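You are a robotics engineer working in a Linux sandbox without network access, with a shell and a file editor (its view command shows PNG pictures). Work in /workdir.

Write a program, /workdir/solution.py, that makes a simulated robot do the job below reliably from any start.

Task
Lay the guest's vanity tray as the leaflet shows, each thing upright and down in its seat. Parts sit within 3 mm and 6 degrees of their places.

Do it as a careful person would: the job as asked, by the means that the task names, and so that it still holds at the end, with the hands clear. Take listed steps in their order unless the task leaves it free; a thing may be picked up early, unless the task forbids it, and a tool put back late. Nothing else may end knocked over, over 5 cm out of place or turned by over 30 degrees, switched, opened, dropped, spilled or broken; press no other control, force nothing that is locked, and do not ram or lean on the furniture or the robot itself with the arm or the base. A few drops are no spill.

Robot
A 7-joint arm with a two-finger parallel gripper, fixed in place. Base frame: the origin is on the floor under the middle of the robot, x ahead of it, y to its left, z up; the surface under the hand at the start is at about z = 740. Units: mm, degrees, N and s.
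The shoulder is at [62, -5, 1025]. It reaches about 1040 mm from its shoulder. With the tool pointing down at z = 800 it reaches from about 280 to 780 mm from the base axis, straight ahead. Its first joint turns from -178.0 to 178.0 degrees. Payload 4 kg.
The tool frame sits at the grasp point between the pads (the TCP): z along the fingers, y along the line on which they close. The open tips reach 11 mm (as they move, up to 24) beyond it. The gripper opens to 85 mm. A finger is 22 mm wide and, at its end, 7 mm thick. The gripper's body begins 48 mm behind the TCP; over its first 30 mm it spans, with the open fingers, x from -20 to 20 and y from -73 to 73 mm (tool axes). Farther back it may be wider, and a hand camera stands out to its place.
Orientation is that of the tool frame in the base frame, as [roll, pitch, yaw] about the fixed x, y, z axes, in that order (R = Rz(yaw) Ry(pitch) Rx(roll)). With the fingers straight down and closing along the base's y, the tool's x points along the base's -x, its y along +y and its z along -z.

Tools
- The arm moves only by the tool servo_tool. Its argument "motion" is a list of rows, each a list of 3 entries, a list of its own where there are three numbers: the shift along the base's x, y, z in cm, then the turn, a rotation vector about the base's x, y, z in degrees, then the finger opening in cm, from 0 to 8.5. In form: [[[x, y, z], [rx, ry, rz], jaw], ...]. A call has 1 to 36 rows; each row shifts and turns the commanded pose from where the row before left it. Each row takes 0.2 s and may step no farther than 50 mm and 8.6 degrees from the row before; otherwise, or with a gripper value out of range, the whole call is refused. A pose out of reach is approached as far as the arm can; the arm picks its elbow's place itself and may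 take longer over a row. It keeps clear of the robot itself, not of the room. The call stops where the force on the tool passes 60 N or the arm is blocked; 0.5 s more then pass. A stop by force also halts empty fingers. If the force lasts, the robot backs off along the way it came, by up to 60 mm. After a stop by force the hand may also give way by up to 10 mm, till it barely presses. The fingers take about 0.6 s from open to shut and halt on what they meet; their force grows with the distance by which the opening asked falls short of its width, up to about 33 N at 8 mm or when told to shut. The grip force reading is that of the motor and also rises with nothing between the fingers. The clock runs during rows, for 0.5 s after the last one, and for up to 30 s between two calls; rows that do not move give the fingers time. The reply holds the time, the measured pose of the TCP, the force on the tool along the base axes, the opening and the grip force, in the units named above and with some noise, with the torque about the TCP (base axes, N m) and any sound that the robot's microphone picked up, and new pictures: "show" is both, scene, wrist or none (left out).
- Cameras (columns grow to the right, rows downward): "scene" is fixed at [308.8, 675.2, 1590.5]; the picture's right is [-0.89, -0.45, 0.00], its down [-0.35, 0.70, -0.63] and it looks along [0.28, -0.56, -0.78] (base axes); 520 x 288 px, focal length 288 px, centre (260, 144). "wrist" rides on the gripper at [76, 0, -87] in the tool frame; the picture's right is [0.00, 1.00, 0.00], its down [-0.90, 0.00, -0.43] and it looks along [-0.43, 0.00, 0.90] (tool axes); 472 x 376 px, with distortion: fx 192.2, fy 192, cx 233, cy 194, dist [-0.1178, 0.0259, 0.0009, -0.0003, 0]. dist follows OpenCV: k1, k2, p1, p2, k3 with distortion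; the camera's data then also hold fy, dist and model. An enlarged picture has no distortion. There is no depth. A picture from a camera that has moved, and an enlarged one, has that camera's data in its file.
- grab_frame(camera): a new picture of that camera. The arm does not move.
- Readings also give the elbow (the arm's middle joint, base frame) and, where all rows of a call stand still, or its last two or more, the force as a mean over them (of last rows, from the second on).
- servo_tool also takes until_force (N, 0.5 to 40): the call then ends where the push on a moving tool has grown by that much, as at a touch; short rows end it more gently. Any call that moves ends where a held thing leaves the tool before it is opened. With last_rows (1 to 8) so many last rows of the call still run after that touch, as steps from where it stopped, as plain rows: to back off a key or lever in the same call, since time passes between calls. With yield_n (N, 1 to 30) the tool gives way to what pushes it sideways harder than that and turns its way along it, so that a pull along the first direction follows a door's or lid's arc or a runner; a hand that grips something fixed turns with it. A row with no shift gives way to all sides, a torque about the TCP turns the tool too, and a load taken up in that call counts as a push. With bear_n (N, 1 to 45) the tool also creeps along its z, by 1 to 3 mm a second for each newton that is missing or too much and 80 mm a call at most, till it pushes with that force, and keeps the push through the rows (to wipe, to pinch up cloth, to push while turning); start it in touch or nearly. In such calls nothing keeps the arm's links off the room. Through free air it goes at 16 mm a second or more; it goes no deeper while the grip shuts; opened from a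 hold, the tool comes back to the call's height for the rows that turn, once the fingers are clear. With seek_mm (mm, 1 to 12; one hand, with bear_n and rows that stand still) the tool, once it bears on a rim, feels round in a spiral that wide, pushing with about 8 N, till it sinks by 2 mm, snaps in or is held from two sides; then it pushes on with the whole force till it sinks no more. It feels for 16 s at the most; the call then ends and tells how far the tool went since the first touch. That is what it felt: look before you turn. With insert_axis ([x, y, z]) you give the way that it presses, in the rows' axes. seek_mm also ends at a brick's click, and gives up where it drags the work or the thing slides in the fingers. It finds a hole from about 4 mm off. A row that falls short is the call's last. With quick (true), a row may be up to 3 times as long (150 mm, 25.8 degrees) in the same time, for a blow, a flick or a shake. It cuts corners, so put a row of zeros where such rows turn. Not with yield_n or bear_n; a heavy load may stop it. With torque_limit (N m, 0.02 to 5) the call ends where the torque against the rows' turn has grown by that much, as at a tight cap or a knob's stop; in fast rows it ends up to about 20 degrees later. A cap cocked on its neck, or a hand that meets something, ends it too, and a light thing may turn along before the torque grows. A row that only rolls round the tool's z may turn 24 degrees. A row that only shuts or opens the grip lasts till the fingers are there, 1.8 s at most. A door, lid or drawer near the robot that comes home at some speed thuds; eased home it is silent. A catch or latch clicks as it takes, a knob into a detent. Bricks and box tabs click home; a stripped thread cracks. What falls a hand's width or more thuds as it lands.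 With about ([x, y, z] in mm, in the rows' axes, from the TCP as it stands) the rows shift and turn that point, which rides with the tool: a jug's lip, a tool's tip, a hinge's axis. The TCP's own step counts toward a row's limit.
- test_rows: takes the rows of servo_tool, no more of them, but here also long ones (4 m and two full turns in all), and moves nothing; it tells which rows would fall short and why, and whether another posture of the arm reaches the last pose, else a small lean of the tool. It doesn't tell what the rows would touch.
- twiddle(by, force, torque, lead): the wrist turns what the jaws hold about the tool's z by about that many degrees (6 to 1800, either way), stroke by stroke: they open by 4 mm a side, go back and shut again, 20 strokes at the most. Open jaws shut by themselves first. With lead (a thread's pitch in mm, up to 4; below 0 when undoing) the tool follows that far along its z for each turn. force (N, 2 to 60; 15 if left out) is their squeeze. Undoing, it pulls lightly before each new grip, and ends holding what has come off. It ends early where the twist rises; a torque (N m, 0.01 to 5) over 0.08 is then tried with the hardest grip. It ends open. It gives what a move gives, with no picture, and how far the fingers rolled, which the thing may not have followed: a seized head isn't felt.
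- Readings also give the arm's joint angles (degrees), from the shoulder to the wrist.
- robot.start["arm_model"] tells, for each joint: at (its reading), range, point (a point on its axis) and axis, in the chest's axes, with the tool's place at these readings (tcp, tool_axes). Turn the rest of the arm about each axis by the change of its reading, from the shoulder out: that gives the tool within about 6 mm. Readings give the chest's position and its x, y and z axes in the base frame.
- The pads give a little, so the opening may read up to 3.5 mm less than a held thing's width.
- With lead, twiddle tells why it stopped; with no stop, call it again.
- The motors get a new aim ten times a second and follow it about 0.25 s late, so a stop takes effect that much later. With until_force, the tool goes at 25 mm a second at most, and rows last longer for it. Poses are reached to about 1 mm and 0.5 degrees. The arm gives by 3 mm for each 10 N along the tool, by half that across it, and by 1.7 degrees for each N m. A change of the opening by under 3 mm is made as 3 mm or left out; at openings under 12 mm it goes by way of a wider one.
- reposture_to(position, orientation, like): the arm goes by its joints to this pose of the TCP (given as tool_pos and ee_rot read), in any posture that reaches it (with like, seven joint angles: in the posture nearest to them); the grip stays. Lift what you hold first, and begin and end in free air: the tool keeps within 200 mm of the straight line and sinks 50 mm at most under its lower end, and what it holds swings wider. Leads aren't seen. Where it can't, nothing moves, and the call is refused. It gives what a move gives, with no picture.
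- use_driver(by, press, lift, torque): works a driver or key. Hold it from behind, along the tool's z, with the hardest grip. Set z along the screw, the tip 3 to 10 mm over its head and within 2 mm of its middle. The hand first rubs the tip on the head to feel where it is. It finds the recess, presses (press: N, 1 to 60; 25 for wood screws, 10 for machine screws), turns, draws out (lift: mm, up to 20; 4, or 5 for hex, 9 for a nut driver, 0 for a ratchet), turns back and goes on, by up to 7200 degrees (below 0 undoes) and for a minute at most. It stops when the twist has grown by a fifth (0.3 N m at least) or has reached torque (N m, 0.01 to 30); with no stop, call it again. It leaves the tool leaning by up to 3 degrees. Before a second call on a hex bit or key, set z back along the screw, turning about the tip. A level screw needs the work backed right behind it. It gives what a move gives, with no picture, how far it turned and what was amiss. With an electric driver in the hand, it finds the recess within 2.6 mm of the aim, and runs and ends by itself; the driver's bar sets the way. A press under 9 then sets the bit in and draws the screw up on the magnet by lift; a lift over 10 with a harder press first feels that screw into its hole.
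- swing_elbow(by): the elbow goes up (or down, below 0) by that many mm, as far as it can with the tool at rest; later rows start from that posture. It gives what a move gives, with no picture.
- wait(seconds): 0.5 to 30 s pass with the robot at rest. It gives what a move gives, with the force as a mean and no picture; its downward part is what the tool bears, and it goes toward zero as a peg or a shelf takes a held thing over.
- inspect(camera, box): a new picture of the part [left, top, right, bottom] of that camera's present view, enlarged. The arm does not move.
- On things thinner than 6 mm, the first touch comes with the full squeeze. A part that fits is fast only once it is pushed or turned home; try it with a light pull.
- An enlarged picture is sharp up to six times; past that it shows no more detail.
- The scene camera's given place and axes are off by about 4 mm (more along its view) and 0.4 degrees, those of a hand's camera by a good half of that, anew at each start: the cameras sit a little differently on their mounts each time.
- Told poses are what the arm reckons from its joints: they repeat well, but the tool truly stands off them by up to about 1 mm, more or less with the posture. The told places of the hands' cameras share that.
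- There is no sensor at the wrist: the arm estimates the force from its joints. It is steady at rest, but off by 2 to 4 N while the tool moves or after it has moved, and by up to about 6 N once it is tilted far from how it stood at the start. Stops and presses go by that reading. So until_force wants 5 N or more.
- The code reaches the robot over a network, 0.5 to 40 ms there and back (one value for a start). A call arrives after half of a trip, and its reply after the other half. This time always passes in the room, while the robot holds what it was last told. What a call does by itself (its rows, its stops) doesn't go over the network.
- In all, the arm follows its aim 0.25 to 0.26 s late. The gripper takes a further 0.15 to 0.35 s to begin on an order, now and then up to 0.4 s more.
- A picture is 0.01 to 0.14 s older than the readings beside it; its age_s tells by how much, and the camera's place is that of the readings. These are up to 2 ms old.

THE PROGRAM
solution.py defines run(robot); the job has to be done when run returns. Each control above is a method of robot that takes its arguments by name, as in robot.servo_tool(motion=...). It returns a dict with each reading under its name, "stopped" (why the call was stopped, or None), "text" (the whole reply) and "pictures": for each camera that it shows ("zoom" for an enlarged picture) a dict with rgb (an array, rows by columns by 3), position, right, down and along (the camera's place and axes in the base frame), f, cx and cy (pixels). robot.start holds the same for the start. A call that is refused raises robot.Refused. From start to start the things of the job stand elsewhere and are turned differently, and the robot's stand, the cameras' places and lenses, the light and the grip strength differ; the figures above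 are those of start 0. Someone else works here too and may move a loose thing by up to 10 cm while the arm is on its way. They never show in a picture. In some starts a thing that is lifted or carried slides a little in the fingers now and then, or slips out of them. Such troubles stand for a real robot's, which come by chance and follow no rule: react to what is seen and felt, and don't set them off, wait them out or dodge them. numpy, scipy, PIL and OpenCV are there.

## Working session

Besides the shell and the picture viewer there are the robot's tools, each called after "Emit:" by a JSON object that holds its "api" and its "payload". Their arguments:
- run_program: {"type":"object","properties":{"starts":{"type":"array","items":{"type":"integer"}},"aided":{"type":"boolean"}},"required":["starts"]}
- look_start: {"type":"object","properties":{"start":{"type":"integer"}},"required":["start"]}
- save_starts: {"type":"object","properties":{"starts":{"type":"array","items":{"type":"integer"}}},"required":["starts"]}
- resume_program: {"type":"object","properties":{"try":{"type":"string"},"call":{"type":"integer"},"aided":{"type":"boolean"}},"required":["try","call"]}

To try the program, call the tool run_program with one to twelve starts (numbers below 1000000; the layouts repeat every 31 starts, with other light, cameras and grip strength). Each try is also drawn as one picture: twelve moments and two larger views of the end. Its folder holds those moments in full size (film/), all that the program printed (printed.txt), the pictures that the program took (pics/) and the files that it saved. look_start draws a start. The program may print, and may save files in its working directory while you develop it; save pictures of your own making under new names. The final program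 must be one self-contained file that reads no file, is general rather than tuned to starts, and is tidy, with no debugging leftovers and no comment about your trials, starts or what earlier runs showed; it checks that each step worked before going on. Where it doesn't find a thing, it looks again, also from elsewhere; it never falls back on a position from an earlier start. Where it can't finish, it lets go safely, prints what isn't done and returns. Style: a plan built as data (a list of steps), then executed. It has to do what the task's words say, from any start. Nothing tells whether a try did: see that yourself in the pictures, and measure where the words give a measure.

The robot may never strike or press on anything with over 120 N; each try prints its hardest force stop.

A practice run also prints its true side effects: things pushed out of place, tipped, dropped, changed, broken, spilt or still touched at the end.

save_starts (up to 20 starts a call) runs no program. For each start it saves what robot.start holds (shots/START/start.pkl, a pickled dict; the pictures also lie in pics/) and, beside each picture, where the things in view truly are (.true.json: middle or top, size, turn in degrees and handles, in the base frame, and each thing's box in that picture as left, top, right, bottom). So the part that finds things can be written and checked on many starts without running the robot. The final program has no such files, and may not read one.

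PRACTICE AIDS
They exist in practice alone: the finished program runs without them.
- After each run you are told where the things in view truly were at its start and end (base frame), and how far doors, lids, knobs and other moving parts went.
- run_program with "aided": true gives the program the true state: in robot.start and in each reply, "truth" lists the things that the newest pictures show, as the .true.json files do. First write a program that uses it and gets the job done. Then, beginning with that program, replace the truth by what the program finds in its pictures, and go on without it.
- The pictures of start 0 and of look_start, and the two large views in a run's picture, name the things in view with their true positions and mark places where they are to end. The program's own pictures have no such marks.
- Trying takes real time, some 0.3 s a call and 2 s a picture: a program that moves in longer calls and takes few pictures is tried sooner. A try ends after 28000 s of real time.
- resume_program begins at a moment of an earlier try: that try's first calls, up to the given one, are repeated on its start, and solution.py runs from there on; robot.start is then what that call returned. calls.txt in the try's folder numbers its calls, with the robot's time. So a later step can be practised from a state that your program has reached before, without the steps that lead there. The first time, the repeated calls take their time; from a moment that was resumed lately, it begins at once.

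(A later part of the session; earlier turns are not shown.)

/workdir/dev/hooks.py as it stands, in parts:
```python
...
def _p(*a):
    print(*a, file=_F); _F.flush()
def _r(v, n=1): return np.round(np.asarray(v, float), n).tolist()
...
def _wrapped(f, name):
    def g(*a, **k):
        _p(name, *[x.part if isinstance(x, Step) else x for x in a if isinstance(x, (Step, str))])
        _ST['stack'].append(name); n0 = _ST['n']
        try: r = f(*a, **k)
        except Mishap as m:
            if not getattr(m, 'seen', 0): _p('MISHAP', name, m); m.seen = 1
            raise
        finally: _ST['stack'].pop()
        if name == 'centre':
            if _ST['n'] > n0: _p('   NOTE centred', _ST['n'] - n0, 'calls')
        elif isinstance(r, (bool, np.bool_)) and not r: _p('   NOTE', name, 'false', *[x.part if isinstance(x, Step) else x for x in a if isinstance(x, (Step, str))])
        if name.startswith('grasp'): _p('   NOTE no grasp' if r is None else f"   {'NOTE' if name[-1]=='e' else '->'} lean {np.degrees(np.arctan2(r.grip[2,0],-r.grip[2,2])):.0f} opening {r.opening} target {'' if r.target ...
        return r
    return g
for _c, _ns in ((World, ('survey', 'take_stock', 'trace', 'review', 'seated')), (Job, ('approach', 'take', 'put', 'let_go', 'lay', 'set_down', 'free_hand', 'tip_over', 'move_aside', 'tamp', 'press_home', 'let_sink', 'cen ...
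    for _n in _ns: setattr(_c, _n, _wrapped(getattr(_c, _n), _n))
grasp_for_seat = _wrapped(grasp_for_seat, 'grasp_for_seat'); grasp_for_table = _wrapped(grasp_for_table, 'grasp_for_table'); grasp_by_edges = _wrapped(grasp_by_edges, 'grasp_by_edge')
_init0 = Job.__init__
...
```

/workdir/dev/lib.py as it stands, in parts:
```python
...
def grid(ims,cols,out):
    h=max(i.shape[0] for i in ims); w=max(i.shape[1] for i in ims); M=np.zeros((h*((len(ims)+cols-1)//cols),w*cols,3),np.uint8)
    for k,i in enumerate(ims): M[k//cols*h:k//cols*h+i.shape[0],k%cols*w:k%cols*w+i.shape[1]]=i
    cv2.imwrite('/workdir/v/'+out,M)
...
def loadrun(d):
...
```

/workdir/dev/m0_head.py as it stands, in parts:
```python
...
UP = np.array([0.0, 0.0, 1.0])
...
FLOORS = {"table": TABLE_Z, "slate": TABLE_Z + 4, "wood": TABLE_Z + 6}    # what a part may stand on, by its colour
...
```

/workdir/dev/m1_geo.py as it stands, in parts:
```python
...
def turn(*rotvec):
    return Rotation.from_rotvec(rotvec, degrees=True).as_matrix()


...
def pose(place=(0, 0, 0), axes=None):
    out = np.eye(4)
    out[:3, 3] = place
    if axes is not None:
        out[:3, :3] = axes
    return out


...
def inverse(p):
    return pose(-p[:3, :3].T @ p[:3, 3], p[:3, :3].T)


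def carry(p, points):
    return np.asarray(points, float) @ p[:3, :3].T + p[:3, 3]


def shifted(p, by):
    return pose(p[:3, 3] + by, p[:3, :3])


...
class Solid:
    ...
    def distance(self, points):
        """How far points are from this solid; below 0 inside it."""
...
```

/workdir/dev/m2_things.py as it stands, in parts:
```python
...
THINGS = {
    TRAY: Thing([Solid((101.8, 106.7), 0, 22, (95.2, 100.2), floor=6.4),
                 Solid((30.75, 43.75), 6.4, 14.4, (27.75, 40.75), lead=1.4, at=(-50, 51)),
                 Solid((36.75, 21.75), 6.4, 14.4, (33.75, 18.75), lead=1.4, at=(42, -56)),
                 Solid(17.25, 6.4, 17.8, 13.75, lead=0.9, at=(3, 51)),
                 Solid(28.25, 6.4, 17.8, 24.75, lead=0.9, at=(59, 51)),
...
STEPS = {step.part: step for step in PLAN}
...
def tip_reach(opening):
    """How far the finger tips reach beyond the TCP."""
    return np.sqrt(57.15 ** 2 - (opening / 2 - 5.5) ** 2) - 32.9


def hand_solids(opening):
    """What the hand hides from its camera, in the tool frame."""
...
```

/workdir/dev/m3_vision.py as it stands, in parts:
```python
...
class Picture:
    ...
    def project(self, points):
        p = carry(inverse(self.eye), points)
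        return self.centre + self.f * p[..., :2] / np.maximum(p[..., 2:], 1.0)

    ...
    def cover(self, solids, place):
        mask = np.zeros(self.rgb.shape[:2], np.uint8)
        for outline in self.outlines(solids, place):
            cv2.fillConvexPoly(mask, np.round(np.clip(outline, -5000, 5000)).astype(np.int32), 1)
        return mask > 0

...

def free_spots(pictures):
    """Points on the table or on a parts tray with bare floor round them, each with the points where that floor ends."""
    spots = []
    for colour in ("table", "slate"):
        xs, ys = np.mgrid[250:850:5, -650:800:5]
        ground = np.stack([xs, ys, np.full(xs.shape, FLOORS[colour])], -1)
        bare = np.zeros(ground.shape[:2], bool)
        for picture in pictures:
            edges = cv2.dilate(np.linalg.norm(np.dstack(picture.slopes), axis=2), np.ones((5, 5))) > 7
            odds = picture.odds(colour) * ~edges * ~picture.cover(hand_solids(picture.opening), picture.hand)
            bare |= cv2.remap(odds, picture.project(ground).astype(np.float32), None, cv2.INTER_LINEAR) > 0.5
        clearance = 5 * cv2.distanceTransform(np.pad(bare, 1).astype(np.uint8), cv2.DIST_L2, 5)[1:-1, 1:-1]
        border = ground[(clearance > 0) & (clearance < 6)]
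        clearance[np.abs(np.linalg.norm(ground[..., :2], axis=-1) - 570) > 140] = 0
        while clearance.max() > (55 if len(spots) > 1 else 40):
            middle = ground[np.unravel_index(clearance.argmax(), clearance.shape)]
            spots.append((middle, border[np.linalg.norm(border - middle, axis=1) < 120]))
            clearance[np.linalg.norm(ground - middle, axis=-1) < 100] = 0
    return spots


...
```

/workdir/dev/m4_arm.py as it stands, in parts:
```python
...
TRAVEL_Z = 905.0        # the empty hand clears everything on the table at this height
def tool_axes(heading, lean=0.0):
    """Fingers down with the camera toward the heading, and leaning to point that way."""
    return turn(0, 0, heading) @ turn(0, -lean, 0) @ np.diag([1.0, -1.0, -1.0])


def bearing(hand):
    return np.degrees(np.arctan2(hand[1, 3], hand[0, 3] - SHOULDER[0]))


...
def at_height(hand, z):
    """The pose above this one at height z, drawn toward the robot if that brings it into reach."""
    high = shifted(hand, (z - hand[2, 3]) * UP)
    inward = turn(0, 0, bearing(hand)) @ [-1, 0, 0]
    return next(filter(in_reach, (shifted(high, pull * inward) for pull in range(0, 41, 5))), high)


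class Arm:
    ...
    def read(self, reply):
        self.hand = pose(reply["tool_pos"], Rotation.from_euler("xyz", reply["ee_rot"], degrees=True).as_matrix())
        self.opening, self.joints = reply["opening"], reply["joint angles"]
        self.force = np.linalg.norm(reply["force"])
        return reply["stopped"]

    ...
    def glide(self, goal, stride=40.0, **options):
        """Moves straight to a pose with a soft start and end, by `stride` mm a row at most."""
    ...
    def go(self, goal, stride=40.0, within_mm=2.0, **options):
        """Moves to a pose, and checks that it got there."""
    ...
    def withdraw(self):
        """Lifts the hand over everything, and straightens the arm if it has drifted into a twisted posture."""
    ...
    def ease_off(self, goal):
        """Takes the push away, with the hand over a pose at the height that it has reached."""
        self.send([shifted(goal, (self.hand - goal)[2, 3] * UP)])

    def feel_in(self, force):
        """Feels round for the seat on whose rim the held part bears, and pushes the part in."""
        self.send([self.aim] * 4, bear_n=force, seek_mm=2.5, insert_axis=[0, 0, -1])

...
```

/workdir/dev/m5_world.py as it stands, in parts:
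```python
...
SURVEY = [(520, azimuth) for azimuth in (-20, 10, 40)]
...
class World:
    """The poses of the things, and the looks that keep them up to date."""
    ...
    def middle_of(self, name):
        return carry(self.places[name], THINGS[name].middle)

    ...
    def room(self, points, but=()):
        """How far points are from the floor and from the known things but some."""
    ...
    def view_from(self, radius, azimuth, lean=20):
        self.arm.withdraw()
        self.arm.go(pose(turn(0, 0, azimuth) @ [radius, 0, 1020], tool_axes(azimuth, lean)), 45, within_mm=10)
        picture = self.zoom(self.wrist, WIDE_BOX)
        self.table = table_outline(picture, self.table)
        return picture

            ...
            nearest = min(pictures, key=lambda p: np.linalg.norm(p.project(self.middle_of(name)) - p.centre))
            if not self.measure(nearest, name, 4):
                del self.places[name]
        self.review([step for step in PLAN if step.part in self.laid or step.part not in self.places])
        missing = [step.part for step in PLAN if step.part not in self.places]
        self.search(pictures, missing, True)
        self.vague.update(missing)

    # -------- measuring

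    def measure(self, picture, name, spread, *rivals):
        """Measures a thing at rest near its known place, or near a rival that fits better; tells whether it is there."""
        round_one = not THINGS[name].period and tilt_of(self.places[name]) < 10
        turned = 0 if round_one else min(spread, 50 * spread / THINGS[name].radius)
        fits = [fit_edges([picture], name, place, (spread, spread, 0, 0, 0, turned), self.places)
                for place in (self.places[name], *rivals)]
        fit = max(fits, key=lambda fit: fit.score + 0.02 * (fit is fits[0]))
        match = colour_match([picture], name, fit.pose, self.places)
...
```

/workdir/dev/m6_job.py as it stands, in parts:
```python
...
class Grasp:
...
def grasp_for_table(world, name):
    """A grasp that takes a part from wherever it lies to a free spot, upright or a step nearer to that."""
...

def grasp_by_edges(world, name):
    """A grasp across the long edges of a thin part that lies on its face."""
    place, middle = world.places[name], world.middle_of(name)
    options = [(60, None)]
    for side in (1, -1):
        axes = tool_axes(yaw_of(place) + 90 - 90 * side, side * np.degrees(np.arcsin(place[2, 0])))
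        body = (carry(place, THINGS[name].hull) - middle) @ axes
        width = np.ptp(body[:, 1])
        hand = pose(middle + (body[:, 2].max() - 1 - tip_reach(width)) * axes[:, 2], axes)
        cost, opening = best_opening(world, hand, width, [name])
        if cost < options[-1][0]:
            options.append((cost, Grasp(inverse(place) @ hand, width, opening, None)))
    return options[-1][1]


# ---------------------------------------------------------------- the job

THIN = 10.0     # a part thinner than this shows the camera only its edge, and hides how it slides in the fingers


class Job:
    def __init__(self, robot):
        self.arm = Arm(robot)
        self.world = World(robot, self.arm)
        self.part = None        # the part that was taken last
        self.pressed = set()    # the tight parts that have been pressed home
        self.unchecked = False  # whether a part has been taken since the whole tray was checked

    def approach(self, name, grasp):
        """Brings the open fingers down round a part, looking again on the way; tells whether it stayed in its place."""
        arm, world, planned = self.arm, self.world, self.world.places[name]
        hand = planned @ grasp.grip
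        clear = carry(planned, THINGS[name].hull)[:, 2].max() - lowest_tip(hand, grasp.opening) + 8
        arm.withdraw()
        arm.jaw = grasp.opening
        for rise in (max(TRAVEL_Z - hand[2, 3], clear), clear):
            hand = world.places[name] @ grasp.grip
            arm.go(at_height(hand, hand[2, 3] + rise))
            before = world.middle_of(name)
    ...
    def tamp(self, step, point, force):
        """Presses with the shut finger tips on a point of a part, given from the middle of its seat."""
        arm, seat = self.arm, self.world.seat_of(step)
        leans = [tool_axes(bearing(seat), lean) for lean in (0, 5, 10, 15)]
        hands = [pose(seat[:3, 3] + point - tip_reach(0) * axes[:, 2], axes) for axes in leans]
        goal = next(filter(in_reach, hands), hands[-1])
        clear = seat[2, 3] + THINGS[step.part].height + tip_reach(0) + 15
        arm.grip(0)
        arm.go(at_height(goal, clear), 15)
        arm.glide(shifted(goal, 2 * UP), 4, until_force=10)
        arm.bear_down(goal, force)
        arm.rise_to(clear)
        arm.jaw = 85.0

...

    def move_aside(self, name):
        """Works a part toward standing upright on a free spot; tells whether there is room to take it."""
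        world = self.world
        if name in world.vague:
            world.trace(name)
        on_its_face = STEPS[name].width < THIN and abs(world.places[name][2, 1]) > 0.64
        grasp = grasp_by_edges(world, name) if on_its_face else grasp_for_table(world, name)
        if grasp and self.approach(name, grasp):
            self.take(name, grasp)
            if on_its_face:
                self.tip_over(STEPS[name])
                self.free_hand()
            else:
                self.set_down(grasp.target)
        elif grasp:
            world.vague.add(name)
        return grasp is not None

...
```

```bash
cd /workdir && python3 - <<'E'
def sub(p,a,b):
    s=open(p).read(); assert s.count(a)==1,(p,a,s.count(a)); open(p,'w').write(s.replace(a,b))
p='dev/m3_vision.py'
sub(p,'''def free_spots(pictures):
    """Points on the table or on a parts tray with bare floor round them, each with the points where that floor ends."""
    spots = []
    for colour in ("table", "slate"):
        xs, ys = np.mgrid[250:850:5, -650:800:5]
        ground = np.stack([xs, ys, np.full(xs.shape, FLOORS[colour])], -1)
        bare = np.zeros(ground.shape[:2], bool)
        for picture in pictures:
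            edges = cv2.dilate(np.linalg.norm(np.dstack(picture.slopes), axis=2), np.ones((5, 5))) > 7
            odds = picture.odds(colour) * ~edges * ~picture.cover(hand_solids(picture.opening), picture.hand)
            bare |= cv2.remap(odds, picture.project(ground).astype(np.float32), None, cv2.INTER_LINEAR) > 0.5
''','''def bare_floor(pictures, colour):
    """A grid of points on the floor of this colour, and which of them some picture shows bare."""
    xs, ys = np.mgrid[250:850:5, -650:800:5]
    ground = np.stack([xs, ys, np.full(xs.shape, FLOORS[colour])], -1)
    bare = np.zeros(ground.shape[:2], bool)
    for picture in pictures:
        edges = cv2.dilate(np.linalg.norm(np.dstack(picture.slopes), axis=2), np.ones((5, 5))) > 7
        odds = picture.odds(colour) * ~edges * ~picture.cover(hand_solids(picture.opening), picture.hand)
        bare |= cv2.remap(odds, picture.project(ground).astype(np.float32), None, cv2.INTER_LINEAR) > 0.5
    return ground, bare


def free_spots(pictures):
    """Points on the table or on a parts tray with bare floor round them, each with the points where that floor ends."""
    spots = []
    for colour in ("table", "slate"):
        ground, bare = bare_floor(pictures, colour)
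''')
p='dev/m5_world.py'
sub(p,'''    # -------- measuring
''','''    def clutter_round(self, name):
        """Points, level with a flat part, where the floor that it lies on is not bare; none if it lies on something."""
        place, middle = self.places[name], self.middle_of(name)
        underside = carry(place, THINGS[name].hull)[:, 2].min()
        colour = min(("table", "slate"), key=lambda colour: abs(FLOORS[colour] - underside))
        ground, bare = bare_floor([self.view_from(*view) for view in SURVEY], colour)
        points = ground[~bare & (underside < FLOORS[colour] + 3)] * [1, 1, 0] + middle[2] * UP
        gaps = THINGS[name].solids[0].distance(carry(inverse(place), points))
        return points[(gaps > 8) & (gaps < 150)]

    # -------- measuring
''')
p='dev/m6_job.py'
sub(p,'''def grasp_by_edges(world, name):
    """A grasp across the long edges of a thin part that lies on its face."""
    place, middle = world.places[name], world.middle_of(name)
    options = [(60, None)]
''','''def grasp_by_edges(world, name, place):
    """The cost of a grasp across the long edges of a thin part that lies on its face, and the grasp if one will do."""
    middle, options = carry(place, THINGS[name].middle), [(60, None)]
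''')
sub(p,'''            options.append((cost, Grasp(inverse(place) @ hand, width, opening, None)))
    return options[-1][1]
''','''            options.append((cost, Grasp(inverse(place) @ hand, width, opening, None)))
    return options[-1]


def way_out(world, name, clutter):
    """The shift by a free way that leaves the most room at the edges of a part on its face; None if there is none."""
    thing, options = THINGS[name], [(60, None)]
    for length, heading in product((15, 30, 50, 80, 120), range(0, 360, 15)):
        shift = turn(0, 0, heading) @ [length, 0, 0]
        way = [shifted(world.places[name], share * shift) for share in (0.25, 0.5, 0.75, 1)]
        swept = np.any([thing.solids[0].distance(carry(inverse(place), clutter)) < 0 for place in way], 0)
        fingers = carry(way[-1], [-10 * UP, (thing.height + 10) * UP])
        gap = np.linalg.norm(clutter[:, None] - fingers, axis=-1).min(initial=25)
        cost = 3 * swept.sum() + 3 * (25 - gap) + length / 15
        if cost < options[-1][0] and all(world.room(carry(place, thing.hull) + 2 * UP, [name]).min() > 0 for place in way):
            cost += grasp_by_edges(world, name, way[-1])[0]
            if cost < options[-1][0]:
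                options.append((cost, shift))
    return options[-1][1]


def pointing_at(point):
    """The hand's pose with the shut finger tips on a point, as upright as the reach allows."""
    leans = [tool_axes(bearing(pose(point)), lean) for lean in (0, 5, 10, 15, 20)]
    hands = [pose(point - tip_reach(0) * axes[:, 2], axes) for axes in leans]
    return next(filter(in_reach, hands), hands[-1])
''')
sub(p,'''        leans = [tool_axes(bearing(seat), lean) for lean in (0, 5, 10, 15)]
        hands = [pose(seat[:3, 3] + point - tip_reach(0) * axes[:, 2], axes) for axes in leans]
        goal = next(filter(in_reach, hands), hands[-1])
''','''        goal = pointing_at(seat[:3, 3] + point)
''')
sub(p,'''    def move_aside(self, name):''','''    def slide_clear(self, name):
        """Draws a part that lies on its face into the open, with the shut finger tips on it; tells whether it could."""
        arm, world = self.arm, self.world
        world.bumps, world.ledges = [], {}
        shift = way_out(world, name, world.clutter_round(name))
        if shift is None:
            return False
        middle = world.middle_of(name) + STEPS[name].width / 2 * UP
        start, end = pointing_at(middle), pointing_at(middle + shift)
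        arm.jaw = 0.0
        arm.go(at_height(start, TRAVEL_Z))
        arm.go(shifted(start, 10 * UP), 20, until_force=10)
        world.vague.add(name)
        arm.drag(start, end, 8)
        world.places[name] = shifted(world.places[name], (arm.hand - start)[:3, 3] * [1, 1, 0])
        arm.withdraw()
        arm.jaw = 85.0
        return True

    def move_aside(self, name):''')
sub(p,'''        grasp = grasp_by_edges(world, name) if on_its_face else grasp_for_table(world, name)
''','''        grasp = grasp_by_edges(world, name, world.places[name])[1] if on_its_face else grasp_for_table(world, name)
        if on_its_face and (grasp is None or name in world.ledges):
            return self.slide_clear(name)
''')
p='dev/m4_arm.py'
sub(p,'''    def feel_in(self, force):''','''    def drag(self, start, end, force):
        """Sets the hand on what is at one pose, and draws it to another with about that force."""
        for goal, stride in ((start, 2.5), (end, 5)):
            beyond = shifted(goal, -0.9 * force * UP)
            if self.glide(beyond, stride, until_force=2 * force):
                return
            self.aim = beyond
        self.ease_off(end)

    def feel_in(self, force):''')
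p='dev/hooks.py'
sub(p,"if name.startswith('grasp'):","if name == 'way_out': _p('   NOTE way out', None if r is None else _r(r))\n        if name.startswith('grasp'):")
sub(p,"; grasp_by_edges = _wrapped(grasp_by_edges, 'grasp_by_edge')","; way_out = _wrapped(way_out, 'way_out')")
sub(p,"'press_home', ","'press_home', 'slide_clear', ")
E
cd dev; cat > t_way.py <<'E'
from lib import *
import sys
ims=[]
for a in sys.argv[1:]:
    run,i,j=a.split(':'); L=loadrun(run); i=int(i); v=L[int(j)]; name='divider strip'
    w=World.__new__(World); w.places=dict(v['places']); w.bumps=[]; w.laid={}; it=iter([x['P'] for x in L[i:i+3]]); w.view_from=lambda *a: next(it)
    t=time.time(); c=w.clutter_round(name); s=way_out(w,name,c); print(a,s,len(c),round(time.time()-t,1))
    m=w.middle_of(name); im=np.full((500,500,3),255,np.uint8); px=lambda p:np.round(250-(np.asarray(p)-m)[...,[1,0]]*1.1).astype(int)
    for p in px(c): cv2.circle(im,tuple(p),2,(90,90,90),-1)
    for pl,col in ((w.places[name],(0,0,255)),)+(((shifted(w.places[name],s),(0,170,0)),) if s is not None else ()):
        cv2.polylines(im,[cv2.convexHull(px(carry(pl,THINGS[name].hull)))],True,col,2)
    ims.append(im)
grid(ims,min(3,len(ims)),'a.png')
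E
python3 t_way.py 045_start9:20:19
```

```text
045_start9:20:19 [ 48.29629131 -12.94095226   0.        ] 3223 0.5
```

View /workdir/v/a.png

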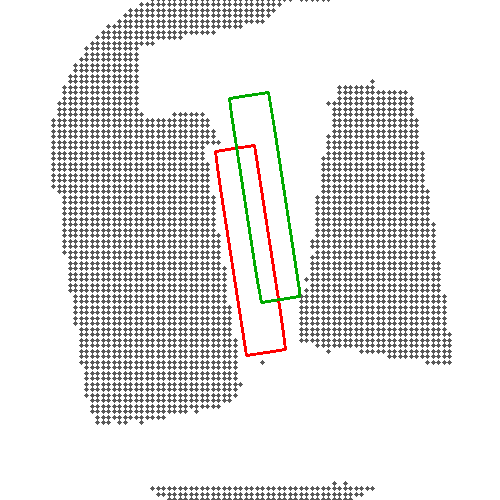

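```bash
cd /workdir; ls dev; cat dev/build.sh; wc -l dev/m*.py; cat dev/mkres.py
```

```text
base0.py
build.sh
cal2.py
cal3.py
cal4.py
cal_parts.py
cal_tray.py
calib.py
chk.py
col.pkl
colstat.py
drops.py
ed.py
geo.py
h52a.py
h9.py
hooks.py
lib.py
m0_head.py
m1_geo.py
m2_things.py
m3_vision.py
m4_arm.py
m5_world.py
m6_job.py
mk52.py
mkres.py
old
rect.py
show.py
t1.py
t_52.py
t_aim.py
t_cm.py
t_col.py
t_col2.py
t_crop.py
t_cup.py
t_drift.py
t_end.py
t_fin.py
t_free.py
t_g.py
t_grasp.py
t_held.py
t_help.py
t_hover.py
t_leaf.py
t_leaf2.py
t_leaf3.py
t_leaf4.py
t_merit.py
t_plan.py
t_press.py
t_pum.py
t_pum2.py
t_pum3.py
t_raise.py
t_raise2.py
t_rest.py
t_rev.py
t_room.py
t_seat.py
t_seat2.py
t_seat3.py
t_sight.py
t_soap.py
t_sp.py
t_stop.py
t_stop2.py
t_survey.py
t_tab.py
t_tone.py
t_tr2.py
t_trace.py
t_tray.py
t_way.py
t_wide.py
t_z.py
cd /workdir/dev
cat m0_head.py m1_geo.py m2_things.py m3_vision.py m4_arm.py m5_world.py m6_job.py > ../solution.py
if [ "$1" != final ]; then cat hooks.py >> ../solution.py; fi
if [ "$1" = drops ]; then cat drops.py >> ../solution.py; echo "_DROP.update($2)" >> ../solution.py; fi
python3 -m py_compile ../solution.py && wc -l ../solution.py
   25 dev/m0_head.py
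  174 dev/m1_geo.py
  146 dev/m2_things.py
  421 dev/m3_vision.py
  164 dev/m4_arm.py
  321 dev/m5_world.py
  520 dev/m6_job.py
   19 dev/mk52.py
   18 dev/mkres.py
 1808 total
# builds a resume harness: state of start 52 + the body given in a file
from lib import *
import sys,os
L=loadrun(sys.argv[2]); v=L[int(sys.argv[3])]
R=lambda m: 'np.array(%s)'%np.round(m,6).tolist()
s='''
def _state(robot):
    st = dict(robot.start); st['pictures'] = {c: robot.grab_frame(camera=c)['pictures'][c] for c in ('scene', 'wrist')}
    if 'tool_pos' not in st: st.update({k: x for k, x in robot.wait(seconds=0.5).items() if k != 'pictures'})
    r = _Rob(robot); r.start = st; job = Job(r); w = job.world
    w.wrist.offset = %s; w.wrist.tint = %s; w.table = %s
    w.places = {%s}
    w.laid = {%s}
    job.arm.jaw = job.arm.opening
    return job
'''%(R(v['offset']),R(v['tint']),R(v['table']),', '.join(f'{n!r}: {R(p)}' for n,p in v['places'].items()),', '.join(f'{n!r}: {R(p)}' for n,p in v['laid'].items()))
os.system('bash build.sh')
open('../solution.py','a').write(s+open(sys.argv[1]).read())
```

```bash
cd /workdir; cat dev/m6_job.py
```

```text
# ---------------------------------------------------------------- choosing a grasp

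@dataclass
class Grasp:
    grip: np.ndarray    # the hand's pose in the part's frame
    width: float        # the part's width between the fingers
    opening: float      # the opening on the way down
    target: np.ndarray  # the part's pose when it is let go


def seat_grip(step, heading, lean):
    """The hand's pose in the frame of a part that is to go into its seat."""
    axes = tool_axes(heading, lean)
    back = min((THINGS[step.part].height - step.tips) / 2, 15)
    height = step.tips + 11 * abs(axes[2, 0]) - back * axes[2, 2]
    return pose(height * UP - (tip_reach(step.width) - back) * axes[:, 2], axes)


def crowding(world, hand, opening, but):
    """The cost of bringing the hand straight down to a pose."""
    if not in_reach(hand) or not in_reach(at_height(hand, TRAVEL_Z)):
        return np.inf
    points, margins = hand_points(opening)
    points = carry(hand, points)
    gap = (world.room(np.vstack([points + rise * UP for rise in (0, 15, 35, 60)]), but) - np.tile(margins, 4)).min()
    return max(6 - gap, 0) + 20 * max(-gap, 0) + abs(twist(hand)) / 60 + max(abs(twist(hand)) - 100, 0) / 10


def best_opening(world, hand, width, but):
    """The cost of taking a part with the hand at this pose, and the opening for it."""
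    return min((crowding(world, hand, min(width + extra, 85), but) + (24 - extra) / 5, min(width + extra, 85))
               for extra in (24, 12))


def grasp_for_seat(world, step):
    """The grasp with the most room at both ends, the least lean and the best view of the seat; None if none will do."""
    thing, place = THINGS[step.part], world.places[step.part]
    headings = (step.across - 90, step.across + 90) if thing.period else range(0, 360, 15)
    seat = world.seat_of(step)
    foot = carry(seat, Solid.ring(thing.solids[0].outline, 8)[0] + (step.depth + 1) * UP)
    screens = {name: p for name, p in world.places.items() if name not in (step.part, step.base)}
    options = []
    for lean in (0, 5, 10, 15, 20, 25, 30, 35, -10, -20):
        takes, puts = [], []
        for heading in headings:
            grip = seat_grip(step, heading, lean)
            takes.append((*best_opening(world, place @ grip, step.width, [step.part]), heading))
            hidden = hidden_from((seat @ grip @ world.mount)[:3, 3], foot, screens).mean()
            puts.append((crowding(world, seat @ grip, step.width + 8, [step.part, step.base]) + 15 * hidden, heading))
        (take_cost, opening, heading), (put_cost, put_heading) = min(takes), min(puts)
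        grasp = Grasp(seat_grip(step, heading, lean), step.width, opening, world.seat_of(step, put_heading - heading))
        options.append((take_cost + put_cost + abs(lean) / 3, grasp))
    cost, grasp = min(options, key=lambda pair: pair[0])
    return grasp if cost < 60 else None


def resting_place(world, name, grip, width, tilts):
    """The cost and the pose of the best free spot for a part in this grip; `tilts` gives each tilt its cost."""
    thing, options = THINGS[name], [(np.inf, None)]
    source = (world.places[name] if name in world.places else world.arm.hand)[:3, 3]
    lean = np.degrees(np.arctan2(grip[2, 0], -grip[2, 2]))
    for (x, y, z), border in world.spots:
        bother = np.hypot(x - source[0], y - source[1]) / 100 + abs(np.hypot(x, y) - 560) / 30
        bother += 4 * sum(np.hypot(x - point[0], y - point[1]) < 60 for point in world.tried)
        if z == TABLE_Z and not thing.period:
            bother += 3 + max(170 - inset(world.table, np.array([x, y])), 0) / 10     # it might roll off
        for tilt, penalty in tilts.items():
            for turned in range(-135, 136, 45) if abs(wrap(lean + tilt)) <= 75 else ():
                axes = tool_axes(bearing(flat(x, y, z)) + turned, lean + tilt) @ grip[:3, :3].T
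                target = thing.resting(x, y, z, axes)
                cost = penalty + bother + abs(wrap(lean + tilt)) / 10 + 5 * unit(target[:2, 3]) @ axes[:2, 2]
                cost += 20 * np.any(thing.solids[0].distance(carry(inverse(target), border)) < 5)
                if cost < options[-1][0] and world.room(carry(target, thing.hull) + 15 * UP, [name]).min() > 10:
                    cost += crowding(world, target @ grip, min(width + 12, 85), [name])
                    if cost < options[-1][0]:
                        options.append((cost, target))
    return options[-1]


def grips_round(thing, headings):
    """Grips on a part from all sides, each with its width, its depth, and the cost of each tilt at release."""
    holds = [(solid, (solid.z0 + solid.z1) / 2) for solid in thing.solids[-2:]]
    holds += [(solid, solid.z1 - 8) for solid in thing.solids if solid.z1 - solid.z0 > 60 and solid.hole is None]
    for (solid, height), heading in product(holds, headings):
        centre, width = height * UP, 2 * np.broadcast_to(solid.outline, 2)[int(heading % 180 == 0)]
        steady = [tilt for tilt in (15, 30, 45, 60) if tilt < 0.75 * thing.tipping(heading)]
        tilts = {0: 0, 90: 45, -90: 45, **{side * tilt: 10 + tilt / 2 for tilt in steady for side in (1, -1)}}
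        for lean in range(-180, 180, 15) if width < 82 else ():
            axes = tool_axes(heading, lean)
            body = (thing.hull - centre) @ axes
            behind = -body[(np.abs(body[:, 0]) < 20) & (np.abs(body[:, 1]) > width / 2 - 5), 2].min(initial=0)
            for back in (14, 9, 5, 2, -width / 12):
                grip = pose(centre - (tip_reach(width) - back) * axes[:, 2], axes)
                fingers = carry(grip, hand_points(width)[0])
                if behind + back < FINGER_LENGTH and all(other is solid or other.distance(fingers).min() > 1
                                                         for other in thing.solids):
                    yield grip, width, back, tilts


def grasp_for_table(world, name):
    """A grasp that takes a part from wherever it lies to a free spot, upright or a step nearer to that."""
    thing, place = THINGS[name], world.places[name]
    takes = []
    for grip, width, back, tilts in grips_round(thing, range(0, 360, 90 if thing.period or tilt_of(place) > 10 else 30)):
        hand = place @ grip
        _, slope, steepness = hand[2, :3]
        if steepness < -0.45 and abs(slope) < 0.65 and lowest_tip(hand, width) > world.ledges.get(name, 0):
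            cost, opening = best_opening(world, hand, width, [])
            cost += crowding(world, hand, width, [name]) + (14 - back) + 10 * (1 + steepness) + 150 / width
            takes.append((cost, opening, grip, width, tilts))
    options = [(160, None)]
    for take_cost, opening, grip, width, tilts in sorted(takes, key=lambda take: take[0]):
        if take_cost < options[-1][0]:
            cost, target = resting_place(world, name, grip, width, tilts)
            if take_cost + cost < options[-1][0]:
                options.append((take_cost + cost, Grasp(grip, width, opening, target)))
    return options[-1][1]


def grasp_by_edges(world, name, place):
    """The cost of a grasp across the long edges of a thin part that lies on its face, and the grasp if one will do."""
    middle, options = carry(place, THINGS[name].middle), [(60, None)]
    for side in (1, -1):
        axes = tool_axes(yaw_of(place) + 90 - 90 * side, side * np.degrees(np.arcsin(place[2, 0])))
        body = (carry(place, THINGS[name].hull) - middle) @ axes
        width = np.ptp(body[:, 1])
        hand = pose(middle + (body[:, 2].max() - 1 - tip_reach(width)) * axes[:, 2], axes)
        cost, opening = best_opening(world, hand, width, [name])
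        if cost < options[-1][0]:
            options.append((cost, Grasp(inverse(place) @ hand, width, opening, None)))
    return options[-1]


def way_out(world, name, clutter):
    """The shift by a free way that leaves the most room at the edges of a part on its face; None if there is none."""
    thing, options = THINGS[name], [(60, None)]
    for length, heading in product((15, 30, 50, 80, 120), range(0, 360, 15)):
        shift = turn(0, 0, heading) @ [length, 0, 0]
        way = [shifted(world.places[name], share * shift) for share in (0.25, 0.5, 0.75, 1)]
        swept = np.any([thing.solids[0].distance(carry(inverse(place), clutter)) < 0 for place in way], 0)
        fingers = carry(way[-1], [-10 * UP, (thing.height + 10) * UP])
        gap = np.linalg.norm(clutter[:, None] - fingers, axis=-1).min(initial=25)
        cost = 3 * swept.sum() + 3 * (25 - gap) + length / 15
        if cost < options[-1][0] and all(world.room(carry(place, thing.hull) + 2 * UP, [name]).min() > 0 for place in way):
            cost += grasp_by_edges(world, name, way[-1])[0]
            if cost < options[-1][0]:
                options.append((cost, shift))
    return options[-1][1]


def pointing_at(point):
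    """The hand's pose with the shut finger tips on a point, as upright as the reach allows."""
    leans = [tool_axes(bearing(pose(point)), lean) for lean in (0, 5, 10, 15, 20)]
    hands = [pose(point - tip_reach(0) * axes[:, 2], axes) for axes in leans]
    return next(filter(in_reach, hands), hands[-1])


# ---------------------------------------------------------------- the job

THIN = 10.0     # a part thinner than this shows the camera only its edge, and hides how it slides in the fingers


class Job:
    def __init__(self, robot):
        self.arm = Arm(robot)
        self.world = World(robot, self.arm)
        self.part = None        # the part that was taken last
        self.pressed = set()    # the tight parts that have been pressed home
        self.unchecked = False  # whether a part has been taken since the whole tray was checked

    def approach(self, name, grasp):
        """Brings the open fingers down round a part, looking again on the way; tells whether it stayed in its place."""
        arm, world, planned = self.arm, self.world, self.world.places[name]
        hand = planned @ grasp.grip
        clear = carry(planned, THINGS[name].hull)[:, 2].max() - lowest_tip(hand, grasp.opening) + 8
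        arm.withdraw()
        arm.jaw = grasp.opening
        for rise in (max(TRAVEL_Z - hand[2, 3], clear), clear):
            hand = world.places[name] @ grasp.grip
            arm.go(at_height(hand, hand[2, 3] + rise))
            before = world.middle_of(name)
            world.sight(name)
            change = inverse(planned) @ world.places[name]
            if np.linalg.norm(change[:3, 3]) > 14 or np.linalg.norm(rotvec(change[:3, :3])) > 12:
                return False
        if np.linalg.norm(world.middle_of(name) - before) > 3:
            return False
        hand = world.places[name] @ grasp.grip
        if arm.miss(shifted(hand, clear * UP)) > 2.5:
            arm.go(shifted(hand, clear * UP), 10)
        if arm.glide(hand, 5, until_force=8) and arm.miss(hand) > 3:
            world.bumps += list(carry(arm.hand, hand_points(arm.opening)[0][:18]))
            world.vague.add(name)
            raise Mishap(f"the fingers met something on the way to the {name}")
        return True

    def take(self, name, grasp):
        """Closes the fingers, which centre and square the part, and checks that they hold it."""
        arm, world = self.arm, self.world
        arm.grip(grasp.width - 10)
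        if arm.opening > grasp.width + 2:
            world.ledges[name] = min(lowest_tip(arm.hand, arm.opening) + 6, RIM_Z)
        if not -4.5 < arm.opening - grasp.width <= 2:
            world.vague.add(name)
            raise Mishap(f"the fingers did not close on the {name}")
        off = inverse(world.places.pop(name) @ grasp.grip) @ arm.hand
        self.part, arm.held = name, inverse(grasp.grip @ pose(off[:3, 3] * [1, 0, 1], turn(0, rotvec(off[:3, :3])[1], 0)))
        world.laid.pop(name, None)
        self.pressed.discard(name)
        world.bumps, world.ledges = [], {}
        self.unchecked = True

    def carry_over(self, goal, least):
        """Carries the held part to at least so far above a pose of the hand, and no higher than it must."""
        arm = self.arm
        points = np.vstack([carry(arm.held, THINGS[self.part].hull), hand_points(arm.opening)[0]])
        lowest = max(arm.hand[2, 3] + 25, goal[2, 3] + least)
        for z in [lowest, *np.arange(lowest + 8, 1000, 8)]:
            start, end = at_height(arm.aim, z), at_height(goal, z)
            at = arm.way(start, end)[0]
            if all(self.world.room(carry(at(share), points)).min() > 18 for share in np.linspace(0, 1, 40)):
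                break
        arm.go(start, 15)
        arm.go(end, 28)

    def let_go(self):
        """Opens the fingers and draws them up clear of the part."""
        arm = self.arm
        place, arm.held = arm.hand @ arm.held, None
        self.world.places[self.part] = place
        arm.grip(arm.opening + 10)
        if arm.opening > arm.jaw + 2:
            arm.grip(arm.opening + 10)
        top = carry(place, THINGS[self.part].hull)[:, 2].max()
        arm.rise_to(arm.hand[2, 3] + top - lowest_tip(arm.hand, arm.opening) + 15, 12)
        arm.jaw = 85.0

    def set_down(self, target):
        """Sets the held part down on a free spot."""
        arm = self.arm
        goal = target @ inverse(arm.held)
        self.world.tried.append(target[:3, 3])
        try:
            self.carry_over(goal, 25)
            arm.go(shifted(goal, 15 * UP), 12, until_force=10)
        except Mishap:
            self.world.tried += 10 * [target[:3, 3]]
            raise
        arm.press(goal, 6)
        if arm.opening < THIN:
            self.let_sink(goal)
        self.let_go()
        self.world.vague.add(self.part)

    def free_hand(self):
        """Gets rid of what the fingers hold without dropping it, and lifts the hand."""
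        arm = self.arm
        if arm.held is not None:
            arm.withdraw()
            grip = inverse(arm.held)
            target = resting_place(self.world, self.part, grip, arm.opening, {0: 0, 90: 45, -90: 45})[1]
            if target is None:
                arm.glide(shifted(arm.aim, (TABLE_Z - arm.aim[2, 3]) * UP), 5, until_force=8)
                self.let_go()
                self.world.vague.add(self.part)
            else:
                self.set_down(target)
        elif arm.hand[2, 3] < TRAVEL_Z - 20:
            arm.grip(max(arm.opening + 10, arm.jaw))
        arm.withdraw()
        arm.jaw = 85.0

    def tip_over(self, step):
        """Changes from a thin part's edges to its faces: the fingers point upward, and it falls onto the lower one."""
        arm, by_edges = self.arm, self.arm.held
        outward, axes = flat(0, 0, 0, bearing(arm.hand)), tool_axes(-90 if by_edges[1, 2] * by_edges[2, 2] > 0 else 90)
        hanging = outward @ pose((560, 0, 1020), axes)
        arm.rise_to(TRAVEL_Z, 15)
        arm.go(hanging, 28, within_mm=10)
        arm.go(outward @ pose((780, 0, 1100), turn(0, -115, 0) @ axes), 15, within_mm=10)
        arm.held = None
        arm.grip(arm.opening + 8)
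        arm.grip(0)
        if arm.opening > step.width / 2:
            arm.held = inverse(pose(tip_reach(step.width) * UP, tool_axes(0))) if arm.opening < THIN else by_edges
        arm.go(hanging, 15, within_mm=10)

    def measure_held(self, picture, taken):
        """Measures how the part sits in the fingers: as it was taken, slid down, or slid and turned."""
        name, hand = self.part, self.arm.hand
        guesses = [(0, (1.2, 0.6, 0.6, 0, 0, 0.3), 0), (4, (3, 0.6, 5, 0, 0, 0.3), 0.03), (8, (4, 1, 6, 1, 6, 1), 0.15)]
        if self.arm.opening < THIN:
            guesses = [(0, (0, 0.6, 0, 0, 0, 0.5), 0)]
        fits = [(fit_edges([picture], name, shifted(hand @ taken, -slid * UP), spread, self.world.places, hand), doubt)
                for slid, spread, doubt in guesses]
        fit = max(fits, key=lambda pair: pair[0].score - pair[1])[0]
        if fit.quality < 0.4:
            raise Mishap(f"the {name} does not show in the fingers")
        self.arm.held = inverse(hand) @ fit.pose

    def aim(self, step, taken):
        """Measures the held part and the tray in one picture; gives the hand's pose that seats the part."""
        arm, world, thing = self.arm, self.world, THINGS[step.part]
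        both = [carry(place, thing.hull) for place in (arm.hand @ arm.held, world.seat_of(step))]
        picture = world.look_at(np.vstack(both), 40)
        self.measure_held(picture, taken)
        world.places[step.part] = arm.hand @ arm.held
        there = world.measure(picture, TRAY, 2) or world.measure(picture, TRAY, 6)
        yaw = yaw_of(inverse(world.seat_of(step)) @ world.places.pop(step.part))
        if not there:
            raise Mishap("the tray is gone from its place")
        return world.seat_of(step, np.round(yaw / thing.period) * thing.period if thing.period else yaw) @ inverse(arm.held)

    def line_up(self, step, taken):
        """Hovers just over the seat till the held part is in line with it; gives the hand's pose that seats the part."""
        arm, goal = self.arm, self.aim(step, taken)
        for _ in range(3):
            arm.glide(shifted(goal, (step.depth + (10 if step.width < THIN else 5)) * UP), 5, until_force=10)
            goal = self.aim(step, taken)
            if arm.miss(shifted(goal, (arm.hand - goal)[2, 3] * UP)) < 1.2:
                break
        return goal

    def put(self, step, grasp):
        """Brings the held part over its seat, lines it up, and lowers it till it is down."""
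        arm, taken = self.arm, self.arm.held
        self.carry_over(grasp.target @ inverse(taken), step.depth + 14)
        for attempt in range(4):
            goal = self.line_up(step, taken)
            tips = carry(goal, hand_points(arm.opening)[0][:18])
            spare = min((rise for rise in np.arange(0, 9, 0.5) if self.world.room(tips + rise * UP).min() > 1), default=9)
            if spare:
                arm.glide(shifted(goal, spare * UP), 2.5, until_force=8)
            else:
                arm.press(goal, 8)
            if (arm.hand - goal)[2, 3] > spare + 2:
                goal = self.aim(step, taken)
                short = (arm.hand - goal)[2, 3] - spare
                if 2 < short < step.depth - 2:
                    arm.press(shifted(arm.aim, -short * UP), 15)
                elif short > 2 and attempt:
                    arm.feel_in(10)
            short = (arm.hand - goal)[2, 3] - spare
            if short < (step.depth - 3 if step.width < THIN or step.tight or attempt == 3 else 2.2):
                if spare > 2:
                    self.let_sink(goal)
                return
            arm.rise_to(goal[2, 3] + step.depth + 8, 5)
        raise Mishap(f"the {step.part} does not go into its seat")

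    def let_sink(self, goal):
        """Lets a part drop the last bit between the fingers, and squares it with a second pinch."""
        arm = self.arm
        seat, width, arm.held = goal @ arm.held, arm.opening, None
        arm.grip(width + 6)
        arm.grip(width - 3)
        arm.held = inverse(arm.hand) @ seat

    def tamp(self, step, point, force):
        """Presses with the shut finger tips on a point of a part, given from the middle of its seat."""
        arm, seat = self.arm, self.world.seat_of(step)
        goal = pointing_at(seat[:3, 3] + point)
        clear = seat[2, 3] + THINGS[step.part].height + tip_reach(0) + 15
        arm.grip(0)
        arm.go(at_height(goal, clear), 15)
        arm.glide(shifted(goal, 2 * UP), 4, until_force=10)
        arm.bear_down(goal, force)
        arm.rise_to(clear)
        arm.jaw = 85.0

    def press_home(self, step):
        """Presses a tight part home by its knob, and again while it stands high: on its high side if it is cocked."""
        world, thing = self.world, THINGS[step.part]
        brim, place = thing.solids[1], world.seat_of(step)
        for _ in range(4):
            if tilt_of(place) < 2.5:
                self.tamp(step, thing.height * UP, 40)
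            else:
                self.tamp(step, brim.z1 * UP - brim.outline * unit(place[:3, 2] * [1, 1, 0]), 25)
            place = world.fit_freely(world.review([step]), step).pose
            if step.part not in world.places or not 1.3 < world.rise_of(step, place) < step.depth:
                break
        self.pressed.add(step.part)

    def wants_pressing(self, step):
        """Whether a tight part sits in the mouth of its seat, and has not been pressed home yet."""
        world, name = self.world, step.part
        return (step.tight and name not in self.pressed and name in world.places and world.has_seat(step)
                and world.rise_of(step, world.places[name]) < step.depth)

    def is_done(self, step):
        return step.part in self.world.laid and not self.wants_pressing(step)

    def centre(self, step, released):
        """While a part sits off the middle of a roomy seat, pinches it, slides it there, and looks again."""
        arm, world = self.arm, self.world
        for _ in range(3):
            seat = world.seat_of(step)
            off = (world.places.get(step.part, seat) - seat)[:3, 3]
            if step.play < 2 or abs(off[2]) > 1 or not 1.2 < np.linalg.norm(off) < 5:
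                return
            arm.jaw = step.width + 10
            arm.go(at_height(released, TRAVEL_Z))
            arm.go(shifted(released, 20 * UP), 20)
            if arm.glide(released, 5, until_force=8) and arm.miss(released) > 3:
                raise Mishap(f"the fingers met something on the way to the {step.part}")
            arm.grip(step.width - 3)
            arm.glide(shifted(arm.aim, -off), until_force=8)
            released = arm.aim
            arm.grip(step.width + 10)
            arm.rise_to(released[2, 3] + 25, 12)
            arm.jaw = 85.0
            world.review([step])

    def slide_clear(self, name):
        """Draws a part that lies on its face into the open, with the shut finger tips on it; tells whether it could."""
        arm, world = self.arm, self.world
        world.bumps, world.ledges = [], {}
        shift = way_out(world, name, world.clutter_round(name))
        if shift is None:
            return False
        middle = world.middle_of(name) + STEPS[name].width / 2 * UP
        start, end = pointing_at(middle), pointing_at(middle + shift)
        arm.jaw = 0.0
        arm.go(at_height(start, TRAVEL_Z))
        arm.go(shifted(start, 10 * UP), 20, until_force=10)
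        world.vague.add(name)
        arm.drag(start, end, 8)
        world.places[name] = shifted(world.places[name], (arm.hand - start)[:3, 3] * [1, 1, 0])
        arm.withdraw()
        arm.jaw = 85.0
        return True

    def move_aside(self, name):
        """Works a part toward standing upright on a free spot; tells whether there is room to take it."""
        world = self.world
        if name in world.vague:
            world.trace(name)
        on_its_face = STEPS[name].width < THIN and abs(world.places[name][2, 1]) > 0.64
        grasp = grasp_by_edges(world, name, world.places[name])[1] if on_its_face else grasp_for_table(world, name)
        if on_its_face and (grasp is None or name in world.ledges):
            return self.slide_clear(name)
        if grasp and self.approach(name, grasp):
            self.take(name, grasp)
            if on_its_face:
                self.tip_over(STEPS[name])
                self.free_hand()
            else:
                self.set_down(grasp.target)
        elif grasp:
            world.vague.add(name)
        return grasp is not None

    def fetch(self, step):
        """Takes a part to its seat and checks it there, or first stands it up or makes room for it."""
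        world, name = self.world, step.part
        grasp = grasp_for_seat(world, step) if world.stands(name) else None
        if grasp is None:
            if not any(self.move_aside(part) for part in [name, *world.neighbours(name)]):
                world.vague.add(name)
                raise Mishap(f"there is no room to take the {name}")
        elif self.approach(name, grasp):
            self.take(name, grasp)
            self.put(step, grasp)
            released = self.arm.aim
            self.let_go()
            world.laid[name] = inverse(world.places[TRAY]) @ world.places[name]
            if not self.wants_pressing(step):
                world.review([step])
                self.centre(step, released)

    def lay(self, step):
        """Works on a step till it is done."""
        world, name = self.world, step.part
        for _ in range(16):
            if name not in world.places:
                raise Mishap(f"the {name} does not show")
            if name in world.vague:
                world.trace(name)
                world.accept(step)
            elif self.wants_pressing(step):
                self.press_home(step)
            else:
                self.fetch(step)
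            if self.is_done(step):
                return
        raise Mishap(f"the {name} could not be seated")

    def attempt(self, action, *arguments):
        """Runs an action, and tells whether it went without a mishap."""
        try:
            action(*arguments)
        except (Mishap, self.arm.robot.Refused, LookupError, ValueError, cv2.error) as mishap:
            print(f"Trouble: {mishap}.")
            return False
        return True

    def afresh(self, action):
        """Runs an action with the hand free, a few times if need be; tells whether it worked."""
        return any(self.attempt(self.free_hand) and self.attempt(action) for _ in range(5))


def run(robot):
    job = Job(robot)
    world, tries = job.world, dict.fromkeys(STEPS, 7)
    ready = job.afresh(world.survey)
    while ready:
        due = next((step for step in PLAN if not job.is_done(step)), None)
        if due and tries[due.part]:
            tries[due.part] -= 1
            worked = job.attempt(job.lay, due)
        elif job.unchecked:
            job.unchecked = False
            worked = job.attempt(world.review, [step for step in PLAN if step.part in world.laid])
        else:
            break
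        ready = worked or job.afresh(world.take_stock)
    job.afresh(job.arm.park)
    undone = [step.part for step in PLAN if not job.is_done(step)]
    print(f"Not laid: {', '.join(undone)}." if undone else "The tray is laid.")
```

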